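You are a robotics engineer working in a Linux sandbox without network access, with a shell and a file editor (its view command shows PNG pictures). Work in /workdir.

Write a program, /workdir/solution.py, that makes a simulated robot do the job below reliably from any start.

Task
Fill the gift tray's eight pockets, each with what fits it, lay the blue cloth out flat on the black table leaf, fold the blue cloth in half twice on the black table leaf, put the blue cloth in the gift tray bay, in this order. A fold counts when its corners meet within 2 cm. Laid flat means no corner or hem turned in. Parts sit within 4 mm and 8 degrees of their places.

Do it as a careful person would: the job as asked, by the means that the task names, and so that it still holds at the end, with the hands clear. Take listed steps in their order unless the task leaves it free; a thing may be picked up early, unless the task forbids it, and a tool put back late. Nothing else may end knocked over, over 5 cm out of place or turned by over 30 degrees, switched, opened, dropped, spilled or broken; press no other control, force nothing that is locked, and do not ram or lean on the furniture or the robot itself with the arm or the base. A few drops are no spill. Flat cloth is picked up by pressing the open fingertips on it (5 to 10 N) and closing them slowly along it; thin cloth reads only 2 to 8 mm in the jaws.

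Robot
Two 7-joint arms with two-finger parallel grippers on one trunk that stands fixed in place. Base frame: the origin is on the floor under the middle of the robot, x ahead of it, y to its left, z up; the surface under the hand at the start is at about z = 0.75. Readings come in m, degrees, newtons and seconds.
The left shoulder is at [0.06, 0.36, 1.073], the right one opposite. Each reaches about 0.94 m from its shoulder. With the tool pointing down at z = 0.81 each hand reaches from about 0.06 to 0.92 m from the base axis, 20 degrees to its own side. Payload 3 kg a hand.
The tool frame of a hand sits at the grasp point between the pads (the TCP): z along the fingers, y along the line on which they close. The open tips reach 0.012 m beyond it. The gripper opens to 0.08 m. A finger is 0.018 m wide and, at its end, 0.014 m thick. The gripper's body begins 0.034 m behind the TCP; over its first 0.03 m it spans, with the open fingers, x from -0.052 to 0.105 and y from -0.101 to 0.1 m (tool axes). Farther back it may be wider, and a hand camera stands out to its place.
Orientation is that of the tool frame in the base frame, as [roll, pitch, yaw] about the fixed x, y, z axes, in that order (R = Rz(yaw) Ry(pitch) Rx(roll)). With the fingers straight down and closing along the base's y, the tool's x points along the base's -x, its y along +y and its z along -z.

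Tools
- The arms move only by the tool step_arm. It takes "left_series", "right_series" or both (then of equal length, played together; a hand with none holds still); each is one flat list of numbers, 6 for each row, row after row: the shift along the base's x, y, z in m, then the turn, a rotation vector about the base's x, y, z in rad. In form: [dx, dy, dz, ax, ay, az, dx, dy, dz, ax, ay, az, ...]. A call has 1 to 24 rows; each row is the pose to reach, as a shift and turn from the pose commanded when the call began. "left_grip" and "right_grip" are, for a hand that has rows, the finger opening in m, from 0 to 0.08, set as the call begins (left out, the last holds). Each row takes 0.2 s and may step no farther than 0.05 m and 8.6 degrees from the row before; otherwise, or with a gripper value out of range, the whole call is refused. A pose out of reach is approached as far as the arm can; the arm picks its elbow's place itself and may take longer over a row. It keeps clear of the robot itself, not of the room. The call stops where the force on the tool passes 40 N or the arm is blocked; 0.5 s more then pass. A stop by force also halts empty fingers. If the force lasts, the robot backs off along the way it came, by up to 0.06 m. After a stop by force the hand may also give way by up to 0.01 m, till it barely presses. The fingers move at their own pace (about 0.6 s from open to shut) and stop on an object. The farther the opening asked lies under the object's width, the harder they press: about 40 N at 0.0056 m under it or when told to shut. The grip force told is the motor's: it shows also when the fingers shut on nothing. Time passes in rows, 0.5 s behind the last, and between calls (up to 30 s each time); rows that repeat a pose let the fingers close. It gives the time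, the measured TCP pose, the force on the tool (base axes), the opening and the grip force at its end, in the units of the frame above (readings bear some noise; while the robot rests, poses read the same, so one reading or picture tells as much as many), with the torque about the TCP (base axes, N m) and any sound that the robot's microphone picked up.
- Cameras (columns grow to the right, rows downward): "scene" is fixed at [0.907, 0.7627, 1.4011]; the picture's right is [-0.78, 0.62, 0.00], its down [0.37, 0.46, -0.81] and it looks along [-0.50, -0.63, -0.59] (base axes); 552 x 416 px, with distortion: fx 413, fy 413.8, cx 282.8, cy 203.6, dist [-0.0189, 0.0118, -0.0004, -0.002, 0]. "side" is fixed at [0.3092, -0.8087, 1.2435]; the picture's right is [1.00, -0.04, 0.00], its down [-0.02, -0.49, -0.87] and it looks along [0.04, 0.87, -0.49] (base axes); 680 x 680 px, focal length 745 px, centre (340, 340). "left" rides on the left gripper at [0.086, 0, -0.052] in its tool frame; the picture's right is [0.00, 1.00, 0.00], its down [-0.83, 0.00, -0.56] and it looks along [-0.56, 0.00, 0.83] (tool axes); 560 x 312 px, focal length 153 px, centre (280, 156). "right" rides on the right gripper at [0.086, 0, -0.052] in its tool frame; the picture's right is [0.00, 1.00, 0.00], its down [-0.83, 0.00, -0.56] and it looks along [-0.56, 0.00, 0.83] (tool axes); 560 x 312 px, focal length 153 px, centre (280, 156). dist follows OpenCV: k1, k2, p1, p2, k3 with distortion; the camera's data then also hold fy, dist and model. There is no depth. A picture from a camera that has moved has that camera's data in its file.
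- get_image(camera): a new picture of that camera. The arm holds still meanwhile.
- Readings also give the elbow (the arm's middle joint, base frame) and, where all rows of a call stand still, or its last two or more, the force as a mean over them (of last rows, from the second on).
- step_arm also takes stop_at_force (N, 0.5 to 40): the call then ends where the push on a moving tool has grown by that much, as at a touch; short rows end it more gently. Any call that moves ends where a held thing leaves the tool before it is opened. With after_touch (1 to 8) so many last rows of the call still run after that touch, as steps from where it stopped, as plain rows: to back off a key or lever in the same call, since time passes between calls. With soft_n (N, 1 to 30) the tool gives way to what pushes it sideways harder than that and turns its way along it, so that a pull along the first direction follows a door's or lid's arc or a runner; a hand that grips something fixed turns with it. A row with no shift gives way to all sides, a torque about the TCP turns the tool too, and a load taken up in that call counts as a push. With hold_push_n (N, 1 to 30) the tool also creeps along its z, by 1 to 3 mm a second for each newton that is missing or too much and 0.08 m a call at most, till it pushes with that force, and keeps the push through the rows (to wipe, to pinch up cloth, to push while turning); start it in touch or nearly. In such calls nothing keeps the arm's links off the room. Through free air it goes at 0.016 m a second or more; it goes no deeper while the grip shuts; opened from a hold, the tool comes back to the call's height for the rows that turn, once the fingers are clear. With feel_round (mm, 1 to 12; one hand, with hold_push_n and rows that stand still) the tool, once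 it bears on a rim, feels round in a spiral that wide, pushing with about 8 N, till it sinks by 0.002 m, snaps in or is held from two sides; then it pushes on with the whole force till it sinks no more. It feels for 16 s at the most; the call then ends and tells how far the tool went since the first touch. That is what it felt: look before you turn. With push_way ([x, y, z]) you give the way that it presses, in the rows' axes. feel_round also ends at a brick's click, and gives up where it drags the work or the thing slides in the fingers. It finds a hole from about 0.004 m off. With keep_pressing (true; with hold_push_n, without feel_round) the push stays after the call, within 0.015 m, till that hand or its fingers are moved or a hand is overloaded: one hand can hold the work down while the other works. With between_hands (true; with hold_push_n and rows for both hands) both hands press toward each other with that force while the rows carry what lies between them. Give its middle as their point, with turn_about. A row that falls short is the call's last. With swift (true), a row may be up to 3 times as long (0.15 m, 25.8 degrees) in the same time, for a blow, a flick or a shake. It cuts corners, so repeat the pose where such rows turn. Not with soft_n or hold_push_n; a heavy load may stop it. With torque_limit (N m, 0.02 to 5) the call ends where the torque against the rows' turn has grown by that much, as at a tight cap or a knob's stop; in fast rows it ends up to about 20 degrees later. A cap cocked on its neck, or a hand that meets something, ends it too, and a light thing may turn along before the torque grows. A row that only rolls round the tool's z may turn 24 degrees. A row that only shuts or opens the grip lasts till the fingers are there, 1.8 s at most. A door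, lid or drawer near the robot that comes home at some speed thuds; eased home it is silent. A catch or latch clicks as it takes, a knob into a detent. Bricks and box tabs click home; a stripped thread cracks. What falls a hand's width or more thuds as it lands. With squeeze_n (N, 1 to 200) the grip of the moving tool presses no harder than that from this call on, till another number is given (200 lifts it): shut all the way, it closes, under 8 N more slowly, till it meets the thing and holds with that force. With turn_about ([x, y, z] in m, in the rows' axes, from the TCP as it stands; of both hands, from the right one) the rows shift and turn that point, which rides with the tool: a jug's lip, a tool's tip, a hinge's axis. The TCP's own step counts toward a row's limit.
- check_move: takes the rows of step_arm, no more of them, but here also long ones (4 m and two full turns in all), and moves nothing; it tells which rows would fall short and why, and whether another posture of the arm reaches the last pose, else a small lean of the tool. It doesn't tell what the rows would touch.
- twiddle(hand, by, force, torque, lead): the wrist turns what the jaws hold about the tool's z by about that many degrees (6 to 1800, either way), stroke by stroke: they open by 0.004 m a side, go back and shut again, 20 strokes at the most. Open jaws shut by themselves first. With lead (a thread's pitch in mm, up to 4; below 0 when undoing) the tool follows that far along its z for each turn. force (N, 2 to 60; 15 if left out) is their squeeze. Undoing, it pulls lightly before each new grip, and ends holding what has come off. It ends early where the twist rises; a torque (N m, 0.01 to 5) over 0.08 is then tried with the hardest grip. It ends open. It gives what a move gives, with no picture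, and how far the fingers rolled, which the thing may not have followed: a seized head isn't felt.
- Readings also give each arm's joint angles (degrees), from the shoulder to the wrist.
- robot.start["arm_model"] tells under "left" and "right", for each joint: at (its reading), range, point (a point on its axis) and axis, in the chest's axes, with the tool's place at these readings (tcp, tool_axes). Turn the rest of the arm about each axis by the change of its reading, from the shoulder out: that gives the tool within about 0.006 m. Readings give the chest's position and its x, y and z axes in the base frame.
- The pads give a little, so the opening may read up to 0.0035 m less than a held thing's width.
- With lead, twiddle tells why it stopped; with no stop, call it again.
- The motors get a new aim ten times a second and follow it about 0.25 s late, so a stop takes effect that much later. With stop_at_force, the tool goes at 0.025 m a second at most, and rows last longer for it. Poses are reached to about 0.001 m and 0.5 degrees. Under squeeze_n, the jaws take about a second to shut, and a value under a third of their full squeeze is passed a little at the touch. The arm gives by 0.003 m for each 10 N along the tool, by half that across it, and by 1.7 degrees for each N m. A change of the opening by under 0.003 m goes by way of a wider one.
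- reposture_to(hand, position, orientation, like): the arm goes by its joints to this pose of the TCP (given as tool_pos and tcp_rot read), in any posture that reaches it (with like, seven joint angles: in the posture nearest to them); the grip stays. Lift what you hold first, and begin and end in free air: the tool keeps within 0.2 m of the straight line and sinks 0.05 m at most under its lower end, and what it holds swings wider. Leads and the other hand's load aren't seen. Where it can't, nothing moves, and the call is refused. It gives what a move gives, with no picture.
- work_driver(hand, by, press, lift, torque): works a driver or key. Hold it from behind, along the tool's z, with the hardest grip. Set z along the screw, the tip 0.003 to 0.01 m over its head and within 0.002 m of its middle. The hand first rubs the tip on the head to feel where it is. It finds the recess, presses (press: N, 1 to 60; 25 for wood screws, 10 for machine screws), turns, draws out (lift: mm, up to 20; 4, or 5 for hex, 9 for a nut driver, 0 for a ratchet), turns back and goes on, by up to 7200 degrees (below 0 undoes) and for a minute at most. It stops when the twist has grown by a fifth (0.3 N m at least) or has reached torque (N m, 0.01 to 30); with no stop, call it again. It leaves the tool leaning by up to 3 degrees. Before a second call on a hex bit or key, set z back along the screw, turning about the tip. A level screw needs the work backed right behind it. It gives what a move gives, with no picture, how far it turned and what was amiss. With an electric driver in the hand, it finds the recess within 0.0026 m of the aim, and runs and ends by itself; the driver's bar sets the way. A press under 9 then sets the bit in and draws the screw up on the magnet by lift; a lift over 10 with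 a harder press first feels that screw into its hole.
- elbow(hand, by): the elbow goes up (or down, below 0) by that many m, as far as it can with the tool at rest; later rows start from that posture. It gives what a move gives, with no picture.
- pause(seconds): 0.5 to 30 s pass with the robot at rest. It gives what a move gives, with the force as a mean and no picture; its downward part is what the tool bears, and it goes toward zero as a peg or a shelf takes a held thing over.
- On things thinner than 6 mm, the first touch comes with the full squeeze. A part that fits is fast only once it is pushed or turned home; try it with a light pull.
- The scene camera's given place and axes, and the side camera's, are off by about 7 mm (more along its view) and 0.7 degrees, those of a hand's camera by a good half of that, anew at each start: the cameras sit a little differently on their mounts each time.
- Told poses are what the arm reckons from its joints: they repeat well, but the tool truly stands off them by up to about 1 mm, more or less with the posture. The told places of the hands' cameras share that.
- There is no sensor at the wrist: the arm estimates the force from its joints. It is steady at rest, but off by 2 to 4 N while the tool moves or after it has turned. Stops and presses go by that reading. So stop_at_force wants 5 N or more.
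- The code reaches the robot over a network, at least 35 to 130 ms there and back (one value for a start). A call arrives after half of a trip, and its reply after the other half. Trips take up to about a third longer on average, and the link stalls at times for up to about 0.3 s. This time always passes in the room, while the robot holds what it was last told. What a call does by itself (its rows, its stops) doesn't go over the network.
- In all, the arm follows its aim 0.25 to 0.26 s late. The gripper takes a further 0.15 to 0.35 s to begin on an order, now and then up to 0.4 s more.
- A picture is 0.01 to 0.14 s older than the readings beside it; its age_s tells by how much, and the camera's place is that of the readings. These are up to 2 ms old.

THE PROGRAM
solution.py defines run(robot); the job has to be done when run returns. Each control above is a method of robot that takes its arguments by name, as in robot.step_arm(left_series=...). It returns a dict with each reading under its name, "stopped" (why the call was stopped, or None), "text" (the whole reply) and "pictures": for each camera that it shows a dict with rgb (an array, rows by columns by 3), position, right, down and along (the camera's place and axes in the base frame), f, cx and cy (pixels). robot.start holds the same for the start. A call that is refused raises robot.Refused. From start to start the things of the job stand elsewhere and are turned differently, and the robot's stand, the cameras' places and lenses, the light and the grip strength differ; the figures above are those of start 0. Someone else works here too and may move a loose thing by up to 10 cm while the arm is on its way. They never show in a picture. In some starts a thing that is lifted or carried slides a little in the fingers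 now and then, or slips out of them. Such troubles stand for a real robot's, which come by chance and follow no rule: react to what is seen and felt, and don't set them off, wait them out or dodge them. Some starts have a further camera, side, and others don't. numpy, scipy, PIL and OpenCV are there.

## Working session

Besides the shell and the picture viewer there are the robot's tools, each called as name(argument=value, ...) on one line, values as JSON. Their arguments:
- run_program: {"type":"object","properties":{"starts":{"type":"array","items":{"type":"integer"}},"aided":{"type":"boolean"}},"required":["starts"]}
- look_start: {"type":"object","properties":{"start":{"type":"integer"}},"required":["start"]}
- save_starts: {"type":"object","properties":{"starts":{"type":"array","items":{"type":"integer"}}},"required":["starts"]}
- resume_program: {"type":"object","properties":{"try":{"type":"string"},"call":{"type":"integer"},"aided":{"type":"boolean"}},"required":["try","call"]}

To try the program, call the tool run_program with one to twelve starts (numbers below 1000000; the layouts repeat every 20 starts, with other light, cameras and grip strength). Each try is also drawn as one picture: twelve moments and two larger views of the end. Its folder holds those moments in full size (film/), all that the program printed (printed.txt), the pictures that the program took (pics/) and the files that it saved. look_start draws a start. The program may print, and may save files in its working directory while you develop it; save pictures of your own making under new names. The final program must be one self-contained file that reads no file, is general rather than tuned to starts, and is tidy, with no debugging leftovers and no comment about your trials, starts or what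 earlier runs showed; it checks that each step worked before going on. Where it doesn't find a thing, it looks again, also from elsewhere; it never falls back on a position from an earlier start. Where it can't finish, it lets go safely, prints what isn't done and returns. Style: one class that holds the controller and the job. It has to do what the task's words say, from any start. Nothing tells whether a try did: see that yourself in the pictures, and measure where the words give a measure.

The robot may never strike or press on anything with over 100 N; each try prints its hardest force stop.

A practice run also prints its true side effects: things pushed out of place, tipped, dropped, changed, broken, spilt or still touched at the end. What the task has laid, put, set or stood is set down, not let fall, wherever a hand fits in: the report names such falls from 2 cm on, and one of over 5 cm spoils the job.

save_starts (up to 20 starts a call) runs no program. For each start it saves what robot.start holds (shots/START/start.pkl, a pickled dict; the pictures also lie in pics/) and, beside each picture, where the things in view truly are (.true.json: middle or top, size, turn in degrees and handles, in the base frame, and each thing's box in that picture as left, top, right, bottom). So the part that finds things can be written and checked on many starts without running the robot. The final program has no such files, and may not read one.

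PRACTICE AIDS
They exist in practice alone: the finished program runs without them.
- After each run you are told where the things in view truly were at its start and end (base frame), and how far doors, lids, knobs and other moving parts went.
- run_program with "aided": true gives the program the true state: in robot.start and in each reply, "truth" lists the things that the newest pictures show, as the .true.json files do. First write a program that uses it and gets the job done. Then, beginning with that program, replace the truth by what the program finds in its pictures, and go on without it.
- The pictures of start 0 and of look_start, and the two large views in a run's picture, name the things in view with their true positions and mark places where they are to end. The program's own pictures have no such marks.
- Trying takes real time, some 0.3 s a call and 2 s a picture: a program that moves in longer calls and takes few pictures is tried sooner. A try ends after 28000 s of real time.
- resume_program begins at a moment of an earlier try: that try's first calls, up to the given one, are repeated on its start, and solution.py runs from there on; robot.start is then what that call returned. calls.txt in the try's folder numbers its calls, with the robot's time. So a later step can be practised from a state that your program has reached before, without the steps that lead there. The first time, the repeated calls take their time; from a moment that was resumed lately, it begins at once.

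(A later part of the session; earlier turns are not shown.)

```bash
cd /workdir && cat exp4.py && cat tmp/sol_q4.py && cat tmp/queue.txt | tail -5 && cat devlog.py
```

```text
from devlog import *
from exp3 import pop,begin
def pr(g,label):
    g.look('right'); t=g.robot.T['blue cloth']; q=np.array(t['own_corners']); m=g.measured('right')[0]
    o=g.to_own(np.r_[m[:2],TABLE,g.pose['right'][3],0],q)*1e3
    log('NOTE',label,g.robot.n-1,round(g.gap('right')*1e4),*[str(a).replace(' ','') for a in o.T.round().astype(int).tolist()],'MAX',round(np.linalg.norm(q[:,None]-q,axis=2).max()*1e3))
def apex(g,d=.018,op=.06,push=7):
    c=g.see_cloth(); A=g.corners(c,0)[1]; out=g.bearing(A-c.middle)
    ok=g.pinch({'right':np.r_[A-d*g.heading(out),TOUCH,out,0]},op); pr(g,'pin'); g.d=d
    return ok
def ship(g,way=-45,steps=((.2,.2),(.15,.16),(.09,.13),(.045,.08),(.02,.03),(0,.004))):
    p=g.pose['right']; L=.177-g.d
    g.go('right',*[np.r_[p[:2]-b*g.heading(p[3]),TOUCH+z,p[3],0] for b,z in((0,.04),(.03,.12),(.08,.2))],step=.015,rest=2); pr(g,'hang')
    way=g.wrap(g.tray[3]+45,way,90); mid=g.to_base(g.tray,(0,BAY_Y,0))[:2]; end=mid+(.09-g.d)*g.heading(way)
    P=[np.r_[end-b*g.heading(way),TOUCH+TRAY_FLOOR+z,way,0] for b,z in steps]
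    g.go('right',P[0]+[0,0,.02,0,0],step=.02,rest=4); g.go('right',*P,step=.015); pr(g,'landed'); g.let_go(['right']); g.see_bay(); pr(g,'bay')
def low(g,z=.035,h0=-75,d=.018,op=.06,x0=-.06):
    c=g.see_cloth(); mid=g.to_base(g.tray,(0,BAY_Y,0))[:2]; out=g.bearing(g.corners(c,0)[1]-c.middle)
    c=g.slide(c,(c.middle,0),(np.r_[mid[0]+x0,g.tray_corners()[:,1].max()+.11],h0-out))
    A=g.corners(c,h0-45)[1]; out=g.bearing(A-c.middle)
    if not g.pinch({'right':np.r_[A-d*g.heading(out),TOUCH,out,0]},op): return
    pr(g,'pin'); way=g.wrap(g.tray[3]+45,-45,90); end=mid+(.092-d)*g.heading(way); p=g.pose['right']
    g.go('right',g.at_height(p,TOUCH+z),np.r_[mid+[-.025,0],TOUCH+z,-60,0],step=.012); pr(g,'mid')
    g.go('right',np.r_[end-[.04,-.01],TOUCH+.02,way,0],np.r_[end,TOUCH+TRAY_FLOOR+.004,way,0],step=.012); pr(g,'landed'); g.let_go(['right']); g.see_bay()
def old(g,push=0,**k):
    c=g.see_cloth(); g.take_folded(c,push); pr(g,'pin')
    lo=g.lower
    def l(*a,**kw): r=lo(*a,**kw); pr(g,'way'); return r
    g.lower=l; g.tow(); g.let_go(['right']); g.see_bay()
def f2(g,op,seq,up,push=7,off=0,crease=False):
    """seq: list of (hands, gap)"""
    def take(P):
        P={h:p+np.r_[off*g.heading(P['right'][3]-90),0,0,0] for h,p in P.items()}
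        assert g.press(P,op,push)
        for hs,gap in seq:
            g.stay([h for h in HANDS if h[0] in hs],rest=1,hold_push_n=push,grip=gap,squeeze_n=200)
        probe(g,'ridge')
        if up: g.level(HANDS,TOUCH+up,step=.004)
        return g.nip(HANDS)
    ld=g.land
    def land(h):
        probe(g,'pinched'); x,y,z,b=h.station; h.station[2]=g.pose['right'][2]; g.carry(h,(x,y,TOUCH+.15,b),step=.015,rest=2); probe(g,'hang'); return ld(h)
    g.take_middle,g.land=take,land
    g.fold_again(g.see_cloth()); g.see_cloth()
def legs(g,label):
    g.look('right'); q=np.array(g.robot.T['blue cloth']['own_corners']); o=g.to_own(np.r_[g.pose['right'][:2],TABLE,g.pose['right'][3]-90,0],q)*1e3
    log('NOTE',label,g.robot.n-1,[round(g.gap(h)*1e4) for h in HANDS],*[str(a).replace(' ','') for a in o.T[:2].round().astype(int).tolist()])
def f3(g,take):
    ld=g.land
    def land(h):
        legs(g,'pinched'); x,y,z,b=h.station; h.station[2]=g.pose['right'][2]; g.carry(h,(x,y,TOUCH+.15,b),step=.015,rest=2); probe(g,'hang'); return ld(h)
    g.take_middle,g.land=lambda P:take(g,P),land
    g.fold_again(g.see_cloth()); g.see_cloth()
def tent(g,P,op=.035,ups=((0,0),(.012,0),(.025,0),(.025,-15),(.01,0)),z=.005):
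    g.pinch({'left':P['left']},op); g.go('right',g.at_height(P['right'],TOUCH+.012),grip=.07)
    for u,l in ups:
        g.go('left',g.at_height(P['left'],TOUCH+.002+u)+[0,0,0,0,l],step=.005,rest=1); legs(g,f'up{u}')
    g.level(['right'],TOUCH+z,step=.004); return g.nip(['right'])
import sys; sys.path.insert(0,'/workdir')
from exp4 import *
def run(robot):
    line=pop(); log('NOTE',line); run,code=line.split(' ',1); g=begin(robot,run)
    try: exec(code,{**globals(),'g':g})
    except Exception: log('NOTE',traceback.format_exc().replace('\n',' ')[-400:]); print('EXC')

import pickle, time, numpy as np, functools, traceback
import core
from core import *
np.set_printoptions(precision=4,suppress=True,linewidth=200)
LOG=None
def log(*a):
    global LOG
    LOG=LOG or open('log.txt','w'); print(*a,file=LOG,flush=True)
def short(x):
    if isinstance(x,Record): return f'v{x.n}' if hasattr(x,'rgb') else 'cloth' if hasattr(x,'outline') else '{'+', '.join(f'{k}={short(v)}' for k,v in vars(x).items())+'}'
    if isinstance(x,np.ndarray): return str(np.round(x,4).tolist()) if x.size<13 else f'arr{x.shape}'
    if isinstance(x,(list,tuple)): return '('+', '.join(map(short,x[:8]))+')'
    if isinstance(x,dict): return '{'+', '.join(f'{k}:{short(v)}' for k,v in x.items())+'}'
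    if isinstance(x,(float,np.floating)): return f'{x:.4g}'
    return str(x)
class Spy:
    def __init__(s,r): s.r=r; s.n=0; s.calls=0; s.last={}; s.T={t['name']:t for t in r.start.get('truth',[])}; s.g=None; s.Refused=r.Refused; s.start=r.start
    def __getattr__(s,k):
        f=getattr(s.r,k)
        def call(**a):
            r=f(**a); s.calls+=1
            if k=='get_image':
                s.T.update({t['name']:t for t in r.get('truth',[])})
                pickle.dump({**r,'last':s.last,'state':s.g and {k:v for k,v in vars(s.g).items() if k in('mount','leaf','tray','packed','pose','spot')}},open(f'p{s.n:03d}.pkl','wb')); s.n+=1
            elif 'left_tool_pos' in r:
                s.last={k:v for k,v in r.items() if k not in('truth','text','pictures')}
                hs=[h for h in HANDS if h+'_series' in a or a.get('hand')==h]
                log('      .',s.calls,r['clock'],*[f"{h[0]} {r[h+'_tool_pos']} F{r[h+'_force']} g{r[h+'_finger_gap']}" for h in hs],{k:v for k,v in a.items() if 'series' not in k} or '',('STOP '+str(r['stopped'])) if r['stopped'] else '',' '.join(l for l in r['text'].split('\n') if 'short' in l or 'reach' in l)[:300],{k:v for k,v in r.items() if not k.startswith(('left','right','chest')) and k not in('text','truth','pictures','clock','stopped')} or '')
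            return r
        return call
QUIET='wrap heading bearing axes tool_turn to_base to_own at_height box shoulder hand_pose strain measured gap move send go travel settle in_reach lookout park make_room look camera project shade likeness bare grid chart outside contrast body nose solids along part_outline tray_outline find_edges fit near_bottle seat holding_pose grip_strain clutter grips seats carried run unit'.split()
def make(robot,quiet=()):
    spy=Spy(robot); g=GiftTrayPacker(spy); spy.g=g; g.depth=0
    look=g.look
    def lk(h): v=look(h); v.n=spy.n-1; return v
    g.look=lk
    def wrapf(k,f):
        def w(*a,**kw):
            g.depth+=1
            try: r=f(*a,**kw)
            finally: g.depth-=1
            if not(k=='spot_part' and r[1]<0.3): log(' '*g.depth+k,short(a),'->',short(r),f'@{spy.calls}')
            return r
        return w
    for k in dir(GiftTrayPacker):
        if k[0]!='_' and k.islower() and k not in QUIET and k not in quiet: setattr(g,k,wrapf(k,getattr(g,k)))
    return g
def resume(robot,run,**k):
    import glob
    g=make(robot,quiet=CQ); f=sorted(glob.glob(f'/workdir/runs/{run}*/p[0-9]*.pkl'))[-1]; d=pickle.load(open(f,'rb')); st=d['state']
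    for key in('mount','leaf','tray'): setattr(g,key,st[key])
    g.packed=set(PARTS); g.cloth_at=g.leaf.copy()
    for h in HANDS:
        p,R=g.measured(h); y,l,_=Rotation.from_matrix(R.as_matrix()*[-1,1,-1]).as_euler('ZYX',degrees=True); g.pose[h]=g.hand_pose(h,p,y,l)
    return watch(g)
CQ='stay level tips trace cloth_mask has_cloth abreast fills corner_pose lift slope is_spread way_in blob'.split()
def watch(g):
    see=g.see_cloth
    def sc(label=''):
        c=see(); t=g.robot.T.get('blue cloth')
        if t:
            q=np.array(t['own_corners']); c.Q=q[:,:2]; I=lambda a:str((np.array(a)*1e3).round().astype(int).tolist()).replace(' ','')
            kind='FLAT' if GiftTrayPacker.is_flat(g,c) else 'STRIP' if GiftTrayPacker.is_strip(g,c) else 'SQUARE' if GiftTrayPacker.is_square(g,c) else '?'
            D=np.linalg.norm(q[:,None]-q,axis=2); sides=D[range(4),[1,2,3,0]]
            if D.max()<.05: o=q-q.mean(0); x=['s',I(o[:,0]),'t',I(o[:,1]),'z',I(q[:,2]-.75),'MAX',I(D.max())]
            elif np.sort(sides)[1]<.03 and c.size[1]>.22:
                y=g.wrap(c.yaw,45,180); o=g.to_own(np.r_[c.centre,.75,y,0],q); x=['s',I(o[:,0]),'t',I(o[:,1]),'z',I(o[:,2])]
            else: x=[I(sides),I([D[0,2],D[1,3]]),*[f"{np.linalg.norm(c.Q-p.place,axis=1).argmin() if np.linalg.norm(c.Q-p.place,axis=1).min()<.012 else '-'}:{p.doubt:.1f}" for p in c.tips if p.doubt<5]]
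            log('see' if getattr(g,'quiet_see',0) else 'SEE',g.robot.n-1,label+kind,f'@{g.robot.calls}',t['lies_open'],round(c.area/.0625,2) if c.area>.02 else f'a{c.area*1e4:.0f}',I(c.size),round(c.area/c.size.prod(),2),f"z{(t['top_z']-.75)*1e3:.0f}",*x)
        return c
    g.see_cloth=sc
    ch=g.choose_hem
    def choose(c,last):
        l,r=ch(c,last); N=lambda p:np.linalg.norm(c.Q-p.place,axis=1).argmin() if np.linalg.norm(c.Q-p.place,axis=1).min()<.012 else '-'
        if hasattr(c,'Q'): log('NOTE hem',N(l),N(r))
        return l,r
    g.choose_hem=choose
    th=g.take_hem
    def take(*a):
        g.quiet_see=True; h=th(*a); g.quiet_see=False
        if h: log('NOTE held',round(h.span,3),[g.gap(x) for x in HANDS],f'@{g.robot.calls}')
        return h
    g.take_hem=take
    ir=g.iron
    def iron(c):
        log('NOTE iron'); return ir(c)
    g.iron=iron
    qt=g.quarter_turn
    def q(*a): log('NOTE quarter'); return qt(*a)
    g.quarter_turn=q
    for k in 'fold_once fold_again take_folded'.split():
        def w(*a,f=getattr(g,k),k=k,**kw): log('NOTE',k); return f(*a,**kw)
        setattr(g,k,w)
    for k in 'pinch take_hem carry find_tip'.split():
        def w(*a,f=getattr(g,k),k=k,**kw):
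            r=f(*a,**kw)
            if not r and not(k=='carry' and (a[0].span==.24 or 'stop_at_force' in kw or kw.get('step')==.008)): log('NOTE no',k,f'@{g.robot.calls}',[g.gap(h) for h in HANDS],(g.reading['stopped'] or g.reading['text'].replace('\n',' '))[:120] if k=='carry' else '')
            return r
        setattr(g,k,w)
    return g

def probe(g,label,cams=('right',)):
    for cam in cams: g.look(cam)
    t=g.robot.T['blue cloth']; q=np.array(t['own_corners']); hs=[h for h in HANDS if g.gap(h)<.015] or ['right']
    m=np.mean([g.measured(h)[0] for h in hs],0); o=g.to_own(np.r_[m[:2],TABLE,g.pose['right'][3]-90,0],q)*1e3
    log('NOTE',label,g.robot.n-1,f'@{g.robot.calls}',[round(g.gap(h)*1e4) for h in hs],*[str(a).replace(' ','') for a in o.T.round().astype(int).tolist()],round((m[2]-TOUCH)*1e3))
def instrument(g):
    import os
    tm,ld,rr,nip=g.take_middle,g.land,g.raise_ridge,g.nip
    def ridge(h,p):
        r=rr(h,p)
        if h=='right': probe(g,'ridge')
        return r
    def take(P):
        v=g.variants[g.count%len(g.variants)]; g.count+=1; log('NOTE variant',v)
        if v=='A': r=tm(P)
        elif v=='B': r=all(ridge(h,P[h]) for h in HANDS) and nip(HANDS)
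        elif v=='C': r=g.pinch({'left':P['left']},.038) and ridge('right',P['right']) and nip(['right'])
        log('NOTE gaps',[round(g.gap(h)*1e4) for h in HANDS])
        for h in HANDS:
            if r and g.gap(h)>.006: g.stay([h],rest=2,grip=0,squeeze_n=200); log('NOTE hard',round(g.gap(h)*1e4))
        return r
    def land(h):
        probe(g,'pinched'); x,y,z,b=h.station; g.carry(h,(x,y,TOUCH+.15,b),step=.015,rest=2); probe(g,'hang'); return ld(h)
    g.take_middle,g.land,g.raise_ridge=take,land,ridge; g.count=os.urandom(1)[0]
    tf,sb,blob=g.take_folded,g.settle_in_bay,g.blob
    def tfo(*c):
        h=tf(*c); log('NOTE apex',round(g.gap('right')*1e4)); return h
    def bl(m,z):
        r=blob(m,z)
        if r.shape==g.grid((0,0),(.36,.5),.001).shape[:2] and r.sum()>4000:
            S=g.grid(g.way_in()[0],(.36,.5),.001); c=g.trace(r,S)
            t=g.robot.T['blue cloth']; q=np.array(t['own_corners']); D=np.linalg.norm(q[:,None]-q,axis=2).max()
            log('NOTE bay',g.robot.n-1,f'@{g.robot.calls}',((g.to_own(g.tray,t['centre'])-[0,BAY_Y,0])*1e3).round()[:2],f'y{g.wrap(c.yaw-g.tray[3],0,90):.0f}',(c.size*1e3).round(),f'a{c.area*1e4:.0f} in{100*np.mean(g.outside(S[r],g.way_in()[0],BAY,g.tray[3])<.003):.0f}','MAX',round(D*1e3),'x')
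        return r
    g.take_folded,g.blob=tfo,bl
    return g
```

```bash
cd /workdir && cat src/a_head.py src/b_geom.py src/c_move.py src/g_cloth_see.py src/z_run.py
```

```text
"""Packs the gift tray: eight parts into their pockets, then the cloth, folded twice, into the bay.

A hand's pose is (x, y, z, yaw, lean) in m and degrees. At yaw 0 and lean 0 the fingers point
down, close along y, and the hand's camera is on the robot's side; lean turns the hand about the
line on which the fingers close. A thing's pose is (x, y, z of its foot, yaw, pitch).
"""
from contextlib import suppress
from itertools import permutations, product
from types import SimpleNamespace as Record

import cv2
import numpy as np
from scipy import ndimage
from scipy.optimize import least_squares
from scipy.spatial.transform import Rotation

HANDS = ("left", "right")
SIDE = {"left": 1, "right": -1}
OTHER = {"left": "right", "right": "left"}
TABLE = 0.75
TIP = 0.012                   # the fingertips reach this far beyond the TCP
TRAVEL = TABLE + 0.1          # TCP height at which a held part clears all that lies on the leaf
HOVER = np.array([0, 0, 0.04, 0, 0])
GRIP_DEPTH = 0.008            # how far the fingertips reach down a part's sides
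LEANS = (0, 8, -8, 16, -16, 24)
LEAF = np.array([0.32, 1.28])
CLOTH = 0.25                  # the side of the square cloth
DIAGONAL = 1.4 * CLOTH
CORNER_INSET = 0.039          # from a corner of the cloth to its pinch
APEX_INSET = 0.018            # from the closed corner of the folded cloth to its grip
TOUCH = TABLE + TIP + 0.002   # TCP height at which the fingertips touch flat cloth
SKIM = 0.02                   # room under the fingertips for cloth that is drawn along
CLEAR = np.array([0.02, 0.04])    # from the work spot to where the cloth has room to turn
ROUNDS = 30                   # drapes and ironings before the cloth is given up
STAND = 0.17                  # x of the front of the robot's stand

# The tray in its own frame: the bay lies toward +y, the foam insert toward -y.
TRAY = np.array([0.186, 0.284])
TRAY_FLOOR, FOAM_TOP, TRAY_RIM = 0.0036, 0.013, 0.016
FOAM_X, FOAM_Y = 0.09, (-0.139, -0.021)
BAY, BAY_Y = np.array([0.176, 0.158]), 0.0585

# The parts in packing order, which keeps the fingers clear of those already packed.
# body: the coloured block or pot that is gripped; edge: its rounding; nose: what stands out from its +x end;
# turns: in how many ways it fits its pocket (0: round); jaws: the hand's yaws in the tray's frame
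# that leave room for the fingers; colour: ranges of hue, saturation, and brightness over the leaf's.
PARTS = {
    "mini driver": Record(body=(0.050, 0.016, 0.016), edge=0.0025, nose=(0.034, 0.003), turns=2,
                          pocket=(-0.042, -0.037), jaws=(0,), colour=((-10, 11), (0.38, 1), (1.2, 2.2))),
    "lens brush": Record(body=(0.046, 0.020, 0.018), edge=0.003, nose=(0.022, 0.015), turns=2,
                         pocket=(0.051, -0.037), jaws=(0,), colour=((41, 66), (0.35, 1), (1.8, 2.8))),
    "hook box": Record(body=(0.040, 0.028, 0.018), edge=0.0002, nose=None, turns=2,
                       pocket=(-0.064, -0.116), jaws=(0, 90), colour=((-60, -5), (0.08, 0.45), (1.6, 3))),
    "wax cube": Record(body=(0.024, 0.024, 0.022), edge=0.0015, nose=None, turns=4,
                       pocket=(-0.018, -0.116), jaws=(0,), colour=((88, 138), (0.25, 1), (1.1, 2))),
    "screw vial": Record(body=(0.022, 0.022, 0.026), edge=0.001, nose=None, turns=0,
                         pocket=(0.068, -0.121), jaws=(0, 90), colour=((0, 360), (0, 0.2), (1.7, 2.4))),
    "pad pot": Record(body=(0.031, 0.031, 0.020), edge=0.001, nose=None, turns=0,
                      pocket=(0.024, -0.115), jaws=(0,), colour=((20, 42), (0.35, 1), (2.3, 3.3))),
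    "gel pot": Record(body=(0.040, 0.040, 0.022), edge=0.001, nose=None, turns=0,
                      pocket=(0.062, -0.079), jaws=(90,), colour=((243, 298), (0.15, 1), (1.3, 2.2))),
    "cleaner bottle": Record(body=(0.066, 0.026, 0.026), edge=0.003, nose=(0.030, 0.02), turns=2,
                             pocket=(-0.036, -0.075), jaws=(0,), colour=((148, 184), (0.22, 1), (1.3, 2.2))),
}
CLOTH_COLOUR = ((190, 226), (0.16, 0.8), (1.2, 2))
TRAY_COLOUR = ((195, 230), (0.2, 1), (0.6, 1))
FOAM_COLOUR = ((0, 360), (0, 0.28), (1.9, 2.8))


class GiftTrayPacker:
    """Drives both arms, reads the hands' cameras and does the job."""

    def __init__(self, robot):
        self.robot = robot
        self.reading = robot.pause(seconds=0.5)
        self.ordered = {hand: self.measured(hand) for hand in HANDS}
        self.pose = {hand: np.r_[self.ordered[hand][0], 0, 0] for hand in HANDS}
        self.mount = {hand: np.zeros(6) for hand in HANDS}
        self.leaf = None
        self.tray = None
        self.spot = None
        self.cloth_at = None
        self.chance = np.random.default_rng(0)
        self.seen = {}
        self.failed = {name: [] for name in PARTS}
        self.moved = []
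        self.packed = set()

    # ------------------------------------------------------------------ geometry

    @staticmethod
    def wrap(angle, about=0.0, period=360.0):
        return (angle - about + period / 2) % period - period / 2 + about

    @staticmethod
    def heading(yaw):
        return np.array([np.cos(np.radians(yaw)), np.sin(np.radians(yaw))])

    @staticmethod
    def bearing(vector):
        return np.degrees(np.arctan2(vector[1], vector[0]))

    @staticmethod
    def axes(pose):
        """The rotation matrix of a thing's pose."""
        (cy, cp), (sy, sp) = np.cos(np.radians(pose[3:5])), np.sin(np.radians(pose[3:5]))
        return np.array([[cy * cp, -sy, cy * sp], [sy * cp, cy, sy * sp], [-sp, 0, cp]])

    def tool_turn(self, pose):
        return Rotation.from_matrix(self.axes(pose) * [-1, 1, -1])

    def to_base(self, pose, points):
        return np.asarray(points) @ self.axes(pose).T + pose[:3]

    def to_own(self, pose, points):
        return (np.asarray(points) - pose[:3]) @ self.axes(pose)

    @staticmethod
    def at_height(pose, z):
        return np.r_[pose[:2], z, pose[3:]]

    @staticmethod
    def box(xs, ys, zs):
        return np.array(list(product(xs, ys, zs)))

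    @staticmethod
    def shoulder(hand):
        return np.array([0.06, 0.36 * SIDE[hand], 1.073])

    def hand_pose(self, hand, point, yaw, lean=0.0):
        """The pose with its yaw brought into the range of the wrist."""
        outward = self.bearing(np.asarray(point[:2]) - self.shoulder(hand)[:2])
        return np.r_[point, self.wrap(yaw, outward - 45 * SIDE[hand]), lean]

    def strain(self, hand, pose):
        """0 where the arm is at ease, growing toward 1 at the end of its reach or wrist turn, or beside the other arm."""
        way = pose[:3] - self.shoulder(hand)
        own = way @ self.axes(pose)
        wrist = np.hypot(np.hypot(*own[:2]) - 0.088, own[2] + 0.207)
        twist = abs(pose[3] - self.bearing(way) + 45 * SIDE[hand])
        room = np.linalg.norm((self.to_base(pose, (0, 0, 0.207)) - self.shoulder(OTHER[hand]))[:2])
        return max(0, (0.235 - wrist) / 0.045, (wrist - 0.66) / 0.035, (twist + abs(pose[4]) - 140) / 22, (0.27 - room) / 0.04)

    # ------------------------------------------------------------------ motion

    def measured(self, hand):
        return (np.array(self.reading[hand + "_tool_pos"]),
                Rotation.from_euler("xyz", self.reading[hand + "_tcp_rot"], degrees=True))

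    def gap(self, hand):
        return self.reading[hand + "_finger_gap"]

    def empty(self, hand):
        return self.gap(hand) < 0.008

    def move(self, ways, step=0.045, grip=None, rest=0, **options):
        """Takes each hand through its list of poses, all together. Tells whether they arrived."""
        for _ in range(12):
            rows = {hand: [self.pose[hand]] for hand in ways}
            for goals in zip(*ways.values()):
                spans = [goal - rows[hand][-1] for hand, goal in zip(ways, goals)]
                count = max(max(np.linalg.norm(s[:3]) / step, np.linalg.norm(s[3:]) / 7, 1) for s in spans)
                for hand, goal in zip(ways, goals):
                    rows[hand] += list(np.linspace(rows[hand][-1], goal, int(np.ceil(count - 1e-6)) + 1)[1:])
            rows, rest = {hand: poses[1:] + poses[-1:] * rest for hand, poses in rows.items()}, 0
            if not self.send({hand: poses[:24] for hand, poses in rows.items()}, grip, options):
                return False
            ways = {hand: poses[24:] for hand, poses in rows.items()}
            if not any(ways.values()):
                misses = np.array([self.pose[hand] - poses[-1] for hand, poses in rows.items()])
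                return bool((np.abs(misses) < (0.006, 0.006, 0.1 if "hold_push_n" in options else 0.006, 4, 4)).all())
        return False

    def send(self, rows, grip, options):
        """One call of step_arm; keeps track of the pose that the robot counts the next rows from."""
        call, ends = dict(options), {}
        for hand, poses in rows.items():
            place, turn = self.ordered[hand]
            shifts = [np.r_[p[:3] - place, (self.tool_turn(p) * turn.inv()).as_rotvec()] for p in poses]
            call[hand + "_series"] = np.ravel(shifts).tolist()
            ends[hand] = np.array(poses[-1])
            if grip is not None:
                call[hand + "_grip"] = float(grip)
        self.reading = self.robot.step_arm(**call)
        stopped = bool(self.reading["stopped"])
        for hand, end in ends.items():
            place, turn = self.measured(hand)
            if (self.tool_turn(end) * turn.inv()).magnitude() > 0.025:
                yaw, lean, _ = Rotation.from_matrix(turn.as_matrix() * [-1, 1, -1]).as_euler("ZYX", degrees=True)
                end[3:] = self.wrap(yaw, end[3]), lean
            if stopped or "hold_push_n" in options or np.linalg.norm(place - end[:3]) > 0.003:
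                end[:3] = place
            self.pose[hand], self.ordered[hand] = end, (end[:3].copy(), self.tool_turn(end))
        return not stopped

    def go(self, hand, *poses, **options):
        return self.move({hand: poses or [self.pose[hand]]}, **options)

    def travel(self, goals, **options):
        """Up, across around the shoulder, and down to each hand's goal."""
        ways = {}
        for hand, goal in goals.items():
            start, end = (self.at_height(p, max(p[2], TRAVEL)) for p in (self.pose[hand], goal))
            middle = (start + end) / 2
            if np.linalg.norm(end[:2] - start[:2]) > 0.15:
                middle[:2] = self.in_reach(hand, middle[:2])
            ways[hand] = [start, middle, end, goal]
        return self.move(ways, **options)

    def lower(self, hand, goal, **options):
        """Goes down to the goal; an arm that is cramped near its shoulder swings its elbow aside for it."""
        if self.go(hand, goal, **options):
            return True
        if self.reading["stopped"]:
            return False
        self.reading = self.robot.elbow(hand=hand, by=-0.08)
        return self.go(hand, goal, **options)

    def settle(self, hand, goal):
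        """Goes to the pose and takes out what error the joints tell."""
        if not self.lower(hand, goal, step=0.015, rest=1):
            return False
        for _ in range(3):
            place, turn = self.measured(hand)
            error = np.r_[goal[:2] - place[:2], 0, (self.tool_turn(goal) * turn.inv()).as_rotvec(degrees=True)[2], 0]
            if np.linalg.norm(error[:2]) < 0.0004 and abs(error[3]) < 0.25:
                break
            self.go(hand, self.pose[hand] + 0.6 * np.clip(error, -1, 1), step=0.015)
        return True

    def in_reach(self, hand, spot, least=0.32):
        way = spot - self.shoulder(hand)[:2]
        return spot + way * (np.clip(np.linalg.norm(way), least, 0.74) / np.linalg.norm(way) - 1)

    def lookout(self, hand, spot, height, yaw=0.0):
        """A pose from which the camera sees the spot on the table from about that height."""
        point = self.in_reach(hand, np.asarray(spot[:2]) + 0.063 * self.heading(yaw))
        return self.hand_pose(hand, np.r_[point, TABLE + height - 0.078], yaw, 20)

    def straighten(self, hand):
        """Brings the elbow back over the arm if it has drifted aside."""
        joints, pose = self.reading[hand + "_joint angles"], self.pose[hand]
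        if abs(joints[2]) > 25:
            outward = self.bearing(pose[:3] - self.shoulder(hand))
            like = [-SIDE[hand] * outward, 0, 0, joints[3], 0, joints[5], SIDE[hand] * (pose[3] - outward)]
            with suppress(self.robot.Refused):
                self.reading = self.robot.reposture_to(hand=hand, position=pose[:3].tolist(), like=[float(a) for a in like],
                                                       orientation=self.tool_turn(pose).as_euler("xyz", degrees=True).tolist())

    def park(self, hand):
        """Puts the hand aside, with its elbow up."""
        goal = np.array([0.38, 0.58 * SIDE[hand], TABLE + 0.28, 0, 0])
        if np.abs(self.pose[hand] - goal).max() > 0.01 and self.travel({hand: goal}):
            self.straighten(hand)

    def make_room(self, hand):
        self.park(OTHER[hand])

    # ------------------------------------------------------------------ seeing the cloth

    def cloth_mask(self, view, spots, z=TABLE + 0.002):
        """The spots that the cloth covers on the leaf, as the view shows it."""
        blue = self.chart(view, view.rgb[..., 2] - view.rgb[..., 0], spots, z)
        sure = self.chart(view, self.likeness(view, CLOTH_COLOUR), spots, z) > 0.5
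        tray = self.to_base(self.tray, self.box(*np.outer(TRAY / 2 + 0.002, (-1, 1)), (0, TRAY_RIM)))
        free = self.chart(view, self.shade(view, [tray]), spots, z) < 0.5
        sure &= free & (self.outside(spots, self.leaf, LEAF) < 0)
        if not sure.any():
            return sure
        return self.blob(free & (blue > 0.45 * np.median(blue[sure])), sure)

    @staticmethod
    def blob(mask, zone):
        """The piece of a mask that covers most of the zone, with its holes filled."""
        blobs, count = ndimage.label(ndimage.binary_opening(mask, iterations=2))
        return ndimage.binary_fill_holes(blobs == np.bincount(blobs[zone], minlength=count + 2)[1:].argmax() + 1)

    def trace(self, mask, spots):
        """The shape in a map of 1 mm cells: its area, middle, outline (anticlockwise) and tips, and the rectangle
        round it: centre, size (the shorter side first) and yaw (of the shorter side)."""
        contour = max(cv2.findContours(mask.astype(np.uint8), cv2.RETR_EXTERNAL, cv2.CHAIN_APPROX_NONE)[0], key=len)
        ring = ndimage.gaussian_filter1d(spots[contour[:, 0, 1], contour[:, 0, 0]], 1, axis=0, mode="wrap")
        outline = self.along(ring, 0.001)[0]
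        centre, size, yaw = cv2.minAreaRect((outline * 1000).astype(np.float32))
        return Record(mask=mask, spots=spots, area=mask.sum() * 1e-6, middle=spots[mask].mean(0), outline=outline,
                      tips=self.tips(outline), centre=np.array(centre) / 1000, size=np.sort(size) / 1000,
                      yaw=yaw + 90 * (size[0] > size[1]))

    def tips(self, outline):
        """The points of an outline that may be corners, each with how blunt and crooked it is."""
        ahead, behind = np.roll(outline, -14, 0) - outline, np.roll(outline, 14, 0) - outline
        angles = (self.bearing(behind.T) - self.bearing(ahead.T)) % 360
        tips = []
        for index in np.flatnonzero((angles < 135) & (angles == ndimage.minimum_filter1d(angles, 29, mode="wrap"))):
            arms = [outline.take(index + way * np.arange(5, 27), 0, mode="wrap") for way in (1, -1)]
            lines = [np.polyfit(np.arange(len(arm)), arm, 1) for arm in arms]
            ways = [slope / np.linalg.norm(slope) for slope, _ in lines]
            angle = (self.bearing(ways[1]) - self.bearing(ways[0])) % 360
            if 25 < angle < 135:
                place = lines[0][1] + ways[0] * np.linalg.solve(np.c_[ways[0], -ways[1]], lines[1][1] - lines[0][1])[0]
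                blunt = np.linalg.norm(outline - place, axis=1).min()
                crooked = sum(np.std(arm @ [-way[1], way[0]]) for arm, way in zip(arms, ways))
                inward = self.bearing(ways[0] + ways[1])
                radius = blunt / (1 / np.sin(np.radians(angle / 2)) - 1)
                faults = (angle - 92) / 10, (78 - angle) / 20, (radius - 0.007) / 0.003, (crooked - 0.0005) / 0.0004
                tips.append(Record(index=index, place=place + max(0, blunt - 0.002) * self.heading(inward), angle=angle,
                                   inward=inward, doubt=np.maximum(faults, 0).sum()))
        for outward in (-120, -60, 60, 120):
            index = (outline @ self.heading(outward)).argmax()
            if all(np.linalg.norm(tip.place - outline[index]) > 0.03 for tip in tips):
                tips.append(Record(index=index, place=outline[index], angle=135, inward=outward + 180, doubt=6))
        return tips

    def corners(self, cloth, ahead):
        """Where the sides of a nearly rectangular cloth meet: ahead right, ahead left, behind left, behind right."""
        lines = []
        for side in self.wrap(cloth.yaw, ahead, 90) + np.arange(-90, 270, 90):
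            out, along = self.heading(side), self.heading(side + 90)
            across, depth = (cloth.outline - cloth.centre) @ along, (cloth.outline - cloth.centre) @ out
            own = (depth > depth.max() - 0.025) & (np.abs(across) < across.max() - 0.018)
            slope, level = np.polyfit(across[own], depth[own], 1)
            lines.append(np.r_[out - slope * along, level])
        meetings = np.stack([lines, np.roll(lines, -1, 0)], 1)
        return cloth.centre + np.linalg.solve(meetings[..., :2], meetings[..., 2:])[..., 0]

    def find_tip(self, cloth, place, inward):
        """The tip of the cloth that is most like one expected at that place."""
        return min(cloth.tips, key=lambda tip: (np.linalg.norm(tip.place - place) / 0.015 + min(tip.doubt, 4) / 2
                                                + abs(self.wrap(tip.inward - inward)) / 30))

    @staticmethod
    def fills(cloth, least, most, share):
        """Whether the cloth's shape is a rectangle of a size between these two."""
        return bool((cloth.size > least).all() and (cloth.size < most).all() and cloth.area > share * cloth.size.prod())

    @staticmethod
    def is_spread(cloth):
        return cloth.area > 0.78 * CLOTH ** 2 and cloth.size[1] < CLOTH + 0.025

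    def is_flat(self, cloth):
        corners = [tip for tip in cloth.tips if tip.doubt < 3 and np.linalg.norm(tip.place - cloth.centre) > 0.66 * CLOTH]
        return len(corners) == 4 and cloth.area > 0.94 * CLOTH ** 2 and self.fills(cloth, CLOTH - 0.009, CLOTH + 0.016, 0.92)

    def is_strip(self, cloth):
        return self.fills(cloth, (CLOTH / 2 - 0.01, CLOTH - 0.01), (CLOTH / 2 + 0.01, CLOTH + 0.014), 0.9)

    def is_square(self, cloth):
        return self.fills(cloth, CLOTH / 2 - 0.012, CLOTH / 2 + 0.014, 0.87)

    def see_cloth(self):
        """Looks down on the cloth, searching the leaf for it if need be, and returns its shape."""
        self.make_room("right")
        places = [self.cloth_at] + [self.leaf + [0, y] for y in (0, 0.3, -0.3)]
        for _ in range(7):
            if not places:
                break
            place = places.pop(0)
            self.travel({"right": self.lookout("right", place, 0.32)}, grip=0.08, rest=1)
            self.straighten("right")
            spots = self.grid((self.leaf[0], place[1]), (0.5, 0.8), 0.001)
            mask = self.cloth_mask(self.look("right"), spots)
            if mask.sum() > 4000:
                cloth = self.trace(mask, spots)
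                self.cloth_at = cloth.middle
                if np.linalg.norm(cloth.middle - place) < 0.06:
                    return cloth
                places.insert(0, cloth.middle)
        raise RuntimeError("the blue cloth was not found")

    # ------------------------------------------------------------------ the job

    def stand_clear(self):
        """Sets down whatever is still held and takes the hands aside."""
        self.put_back()
        for hand in HANDS:
            if self.reading[hand + "_finger_force"] > 5 and not self.empty(hand):
                self.level([hand], TOUCH, step=0.01, stop_at_force=8)
                self.go(hand, grip=self.gap(hand) + 0.01)
            self.park(hand)

    def run(self):
        steps = [("filling the pockets", (self.find_leaf_and_tray, self.calibrate_right, self.fill_pockets)),
                 ("laying the cloth flat, folding it and putting it in the bay", (self.pack_cloth,)),
                 ("the last look at the pockets", (self.fill_pockets,))]
        try:
            while steps:
                for action in steps[0][1]:
                    action()
                print("Done:", steps.pop(0)[0])
        except (RuntimeError, self.robot.Refused) as trouble:
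            print(f"Not done: {'; '.join(name for name, _ in steps)} ({trouble})")
        with suppress(self.robot.Refused):
            self.stand_clear()


def run(robot):
    GiftTrayPacker(robot).run()
```

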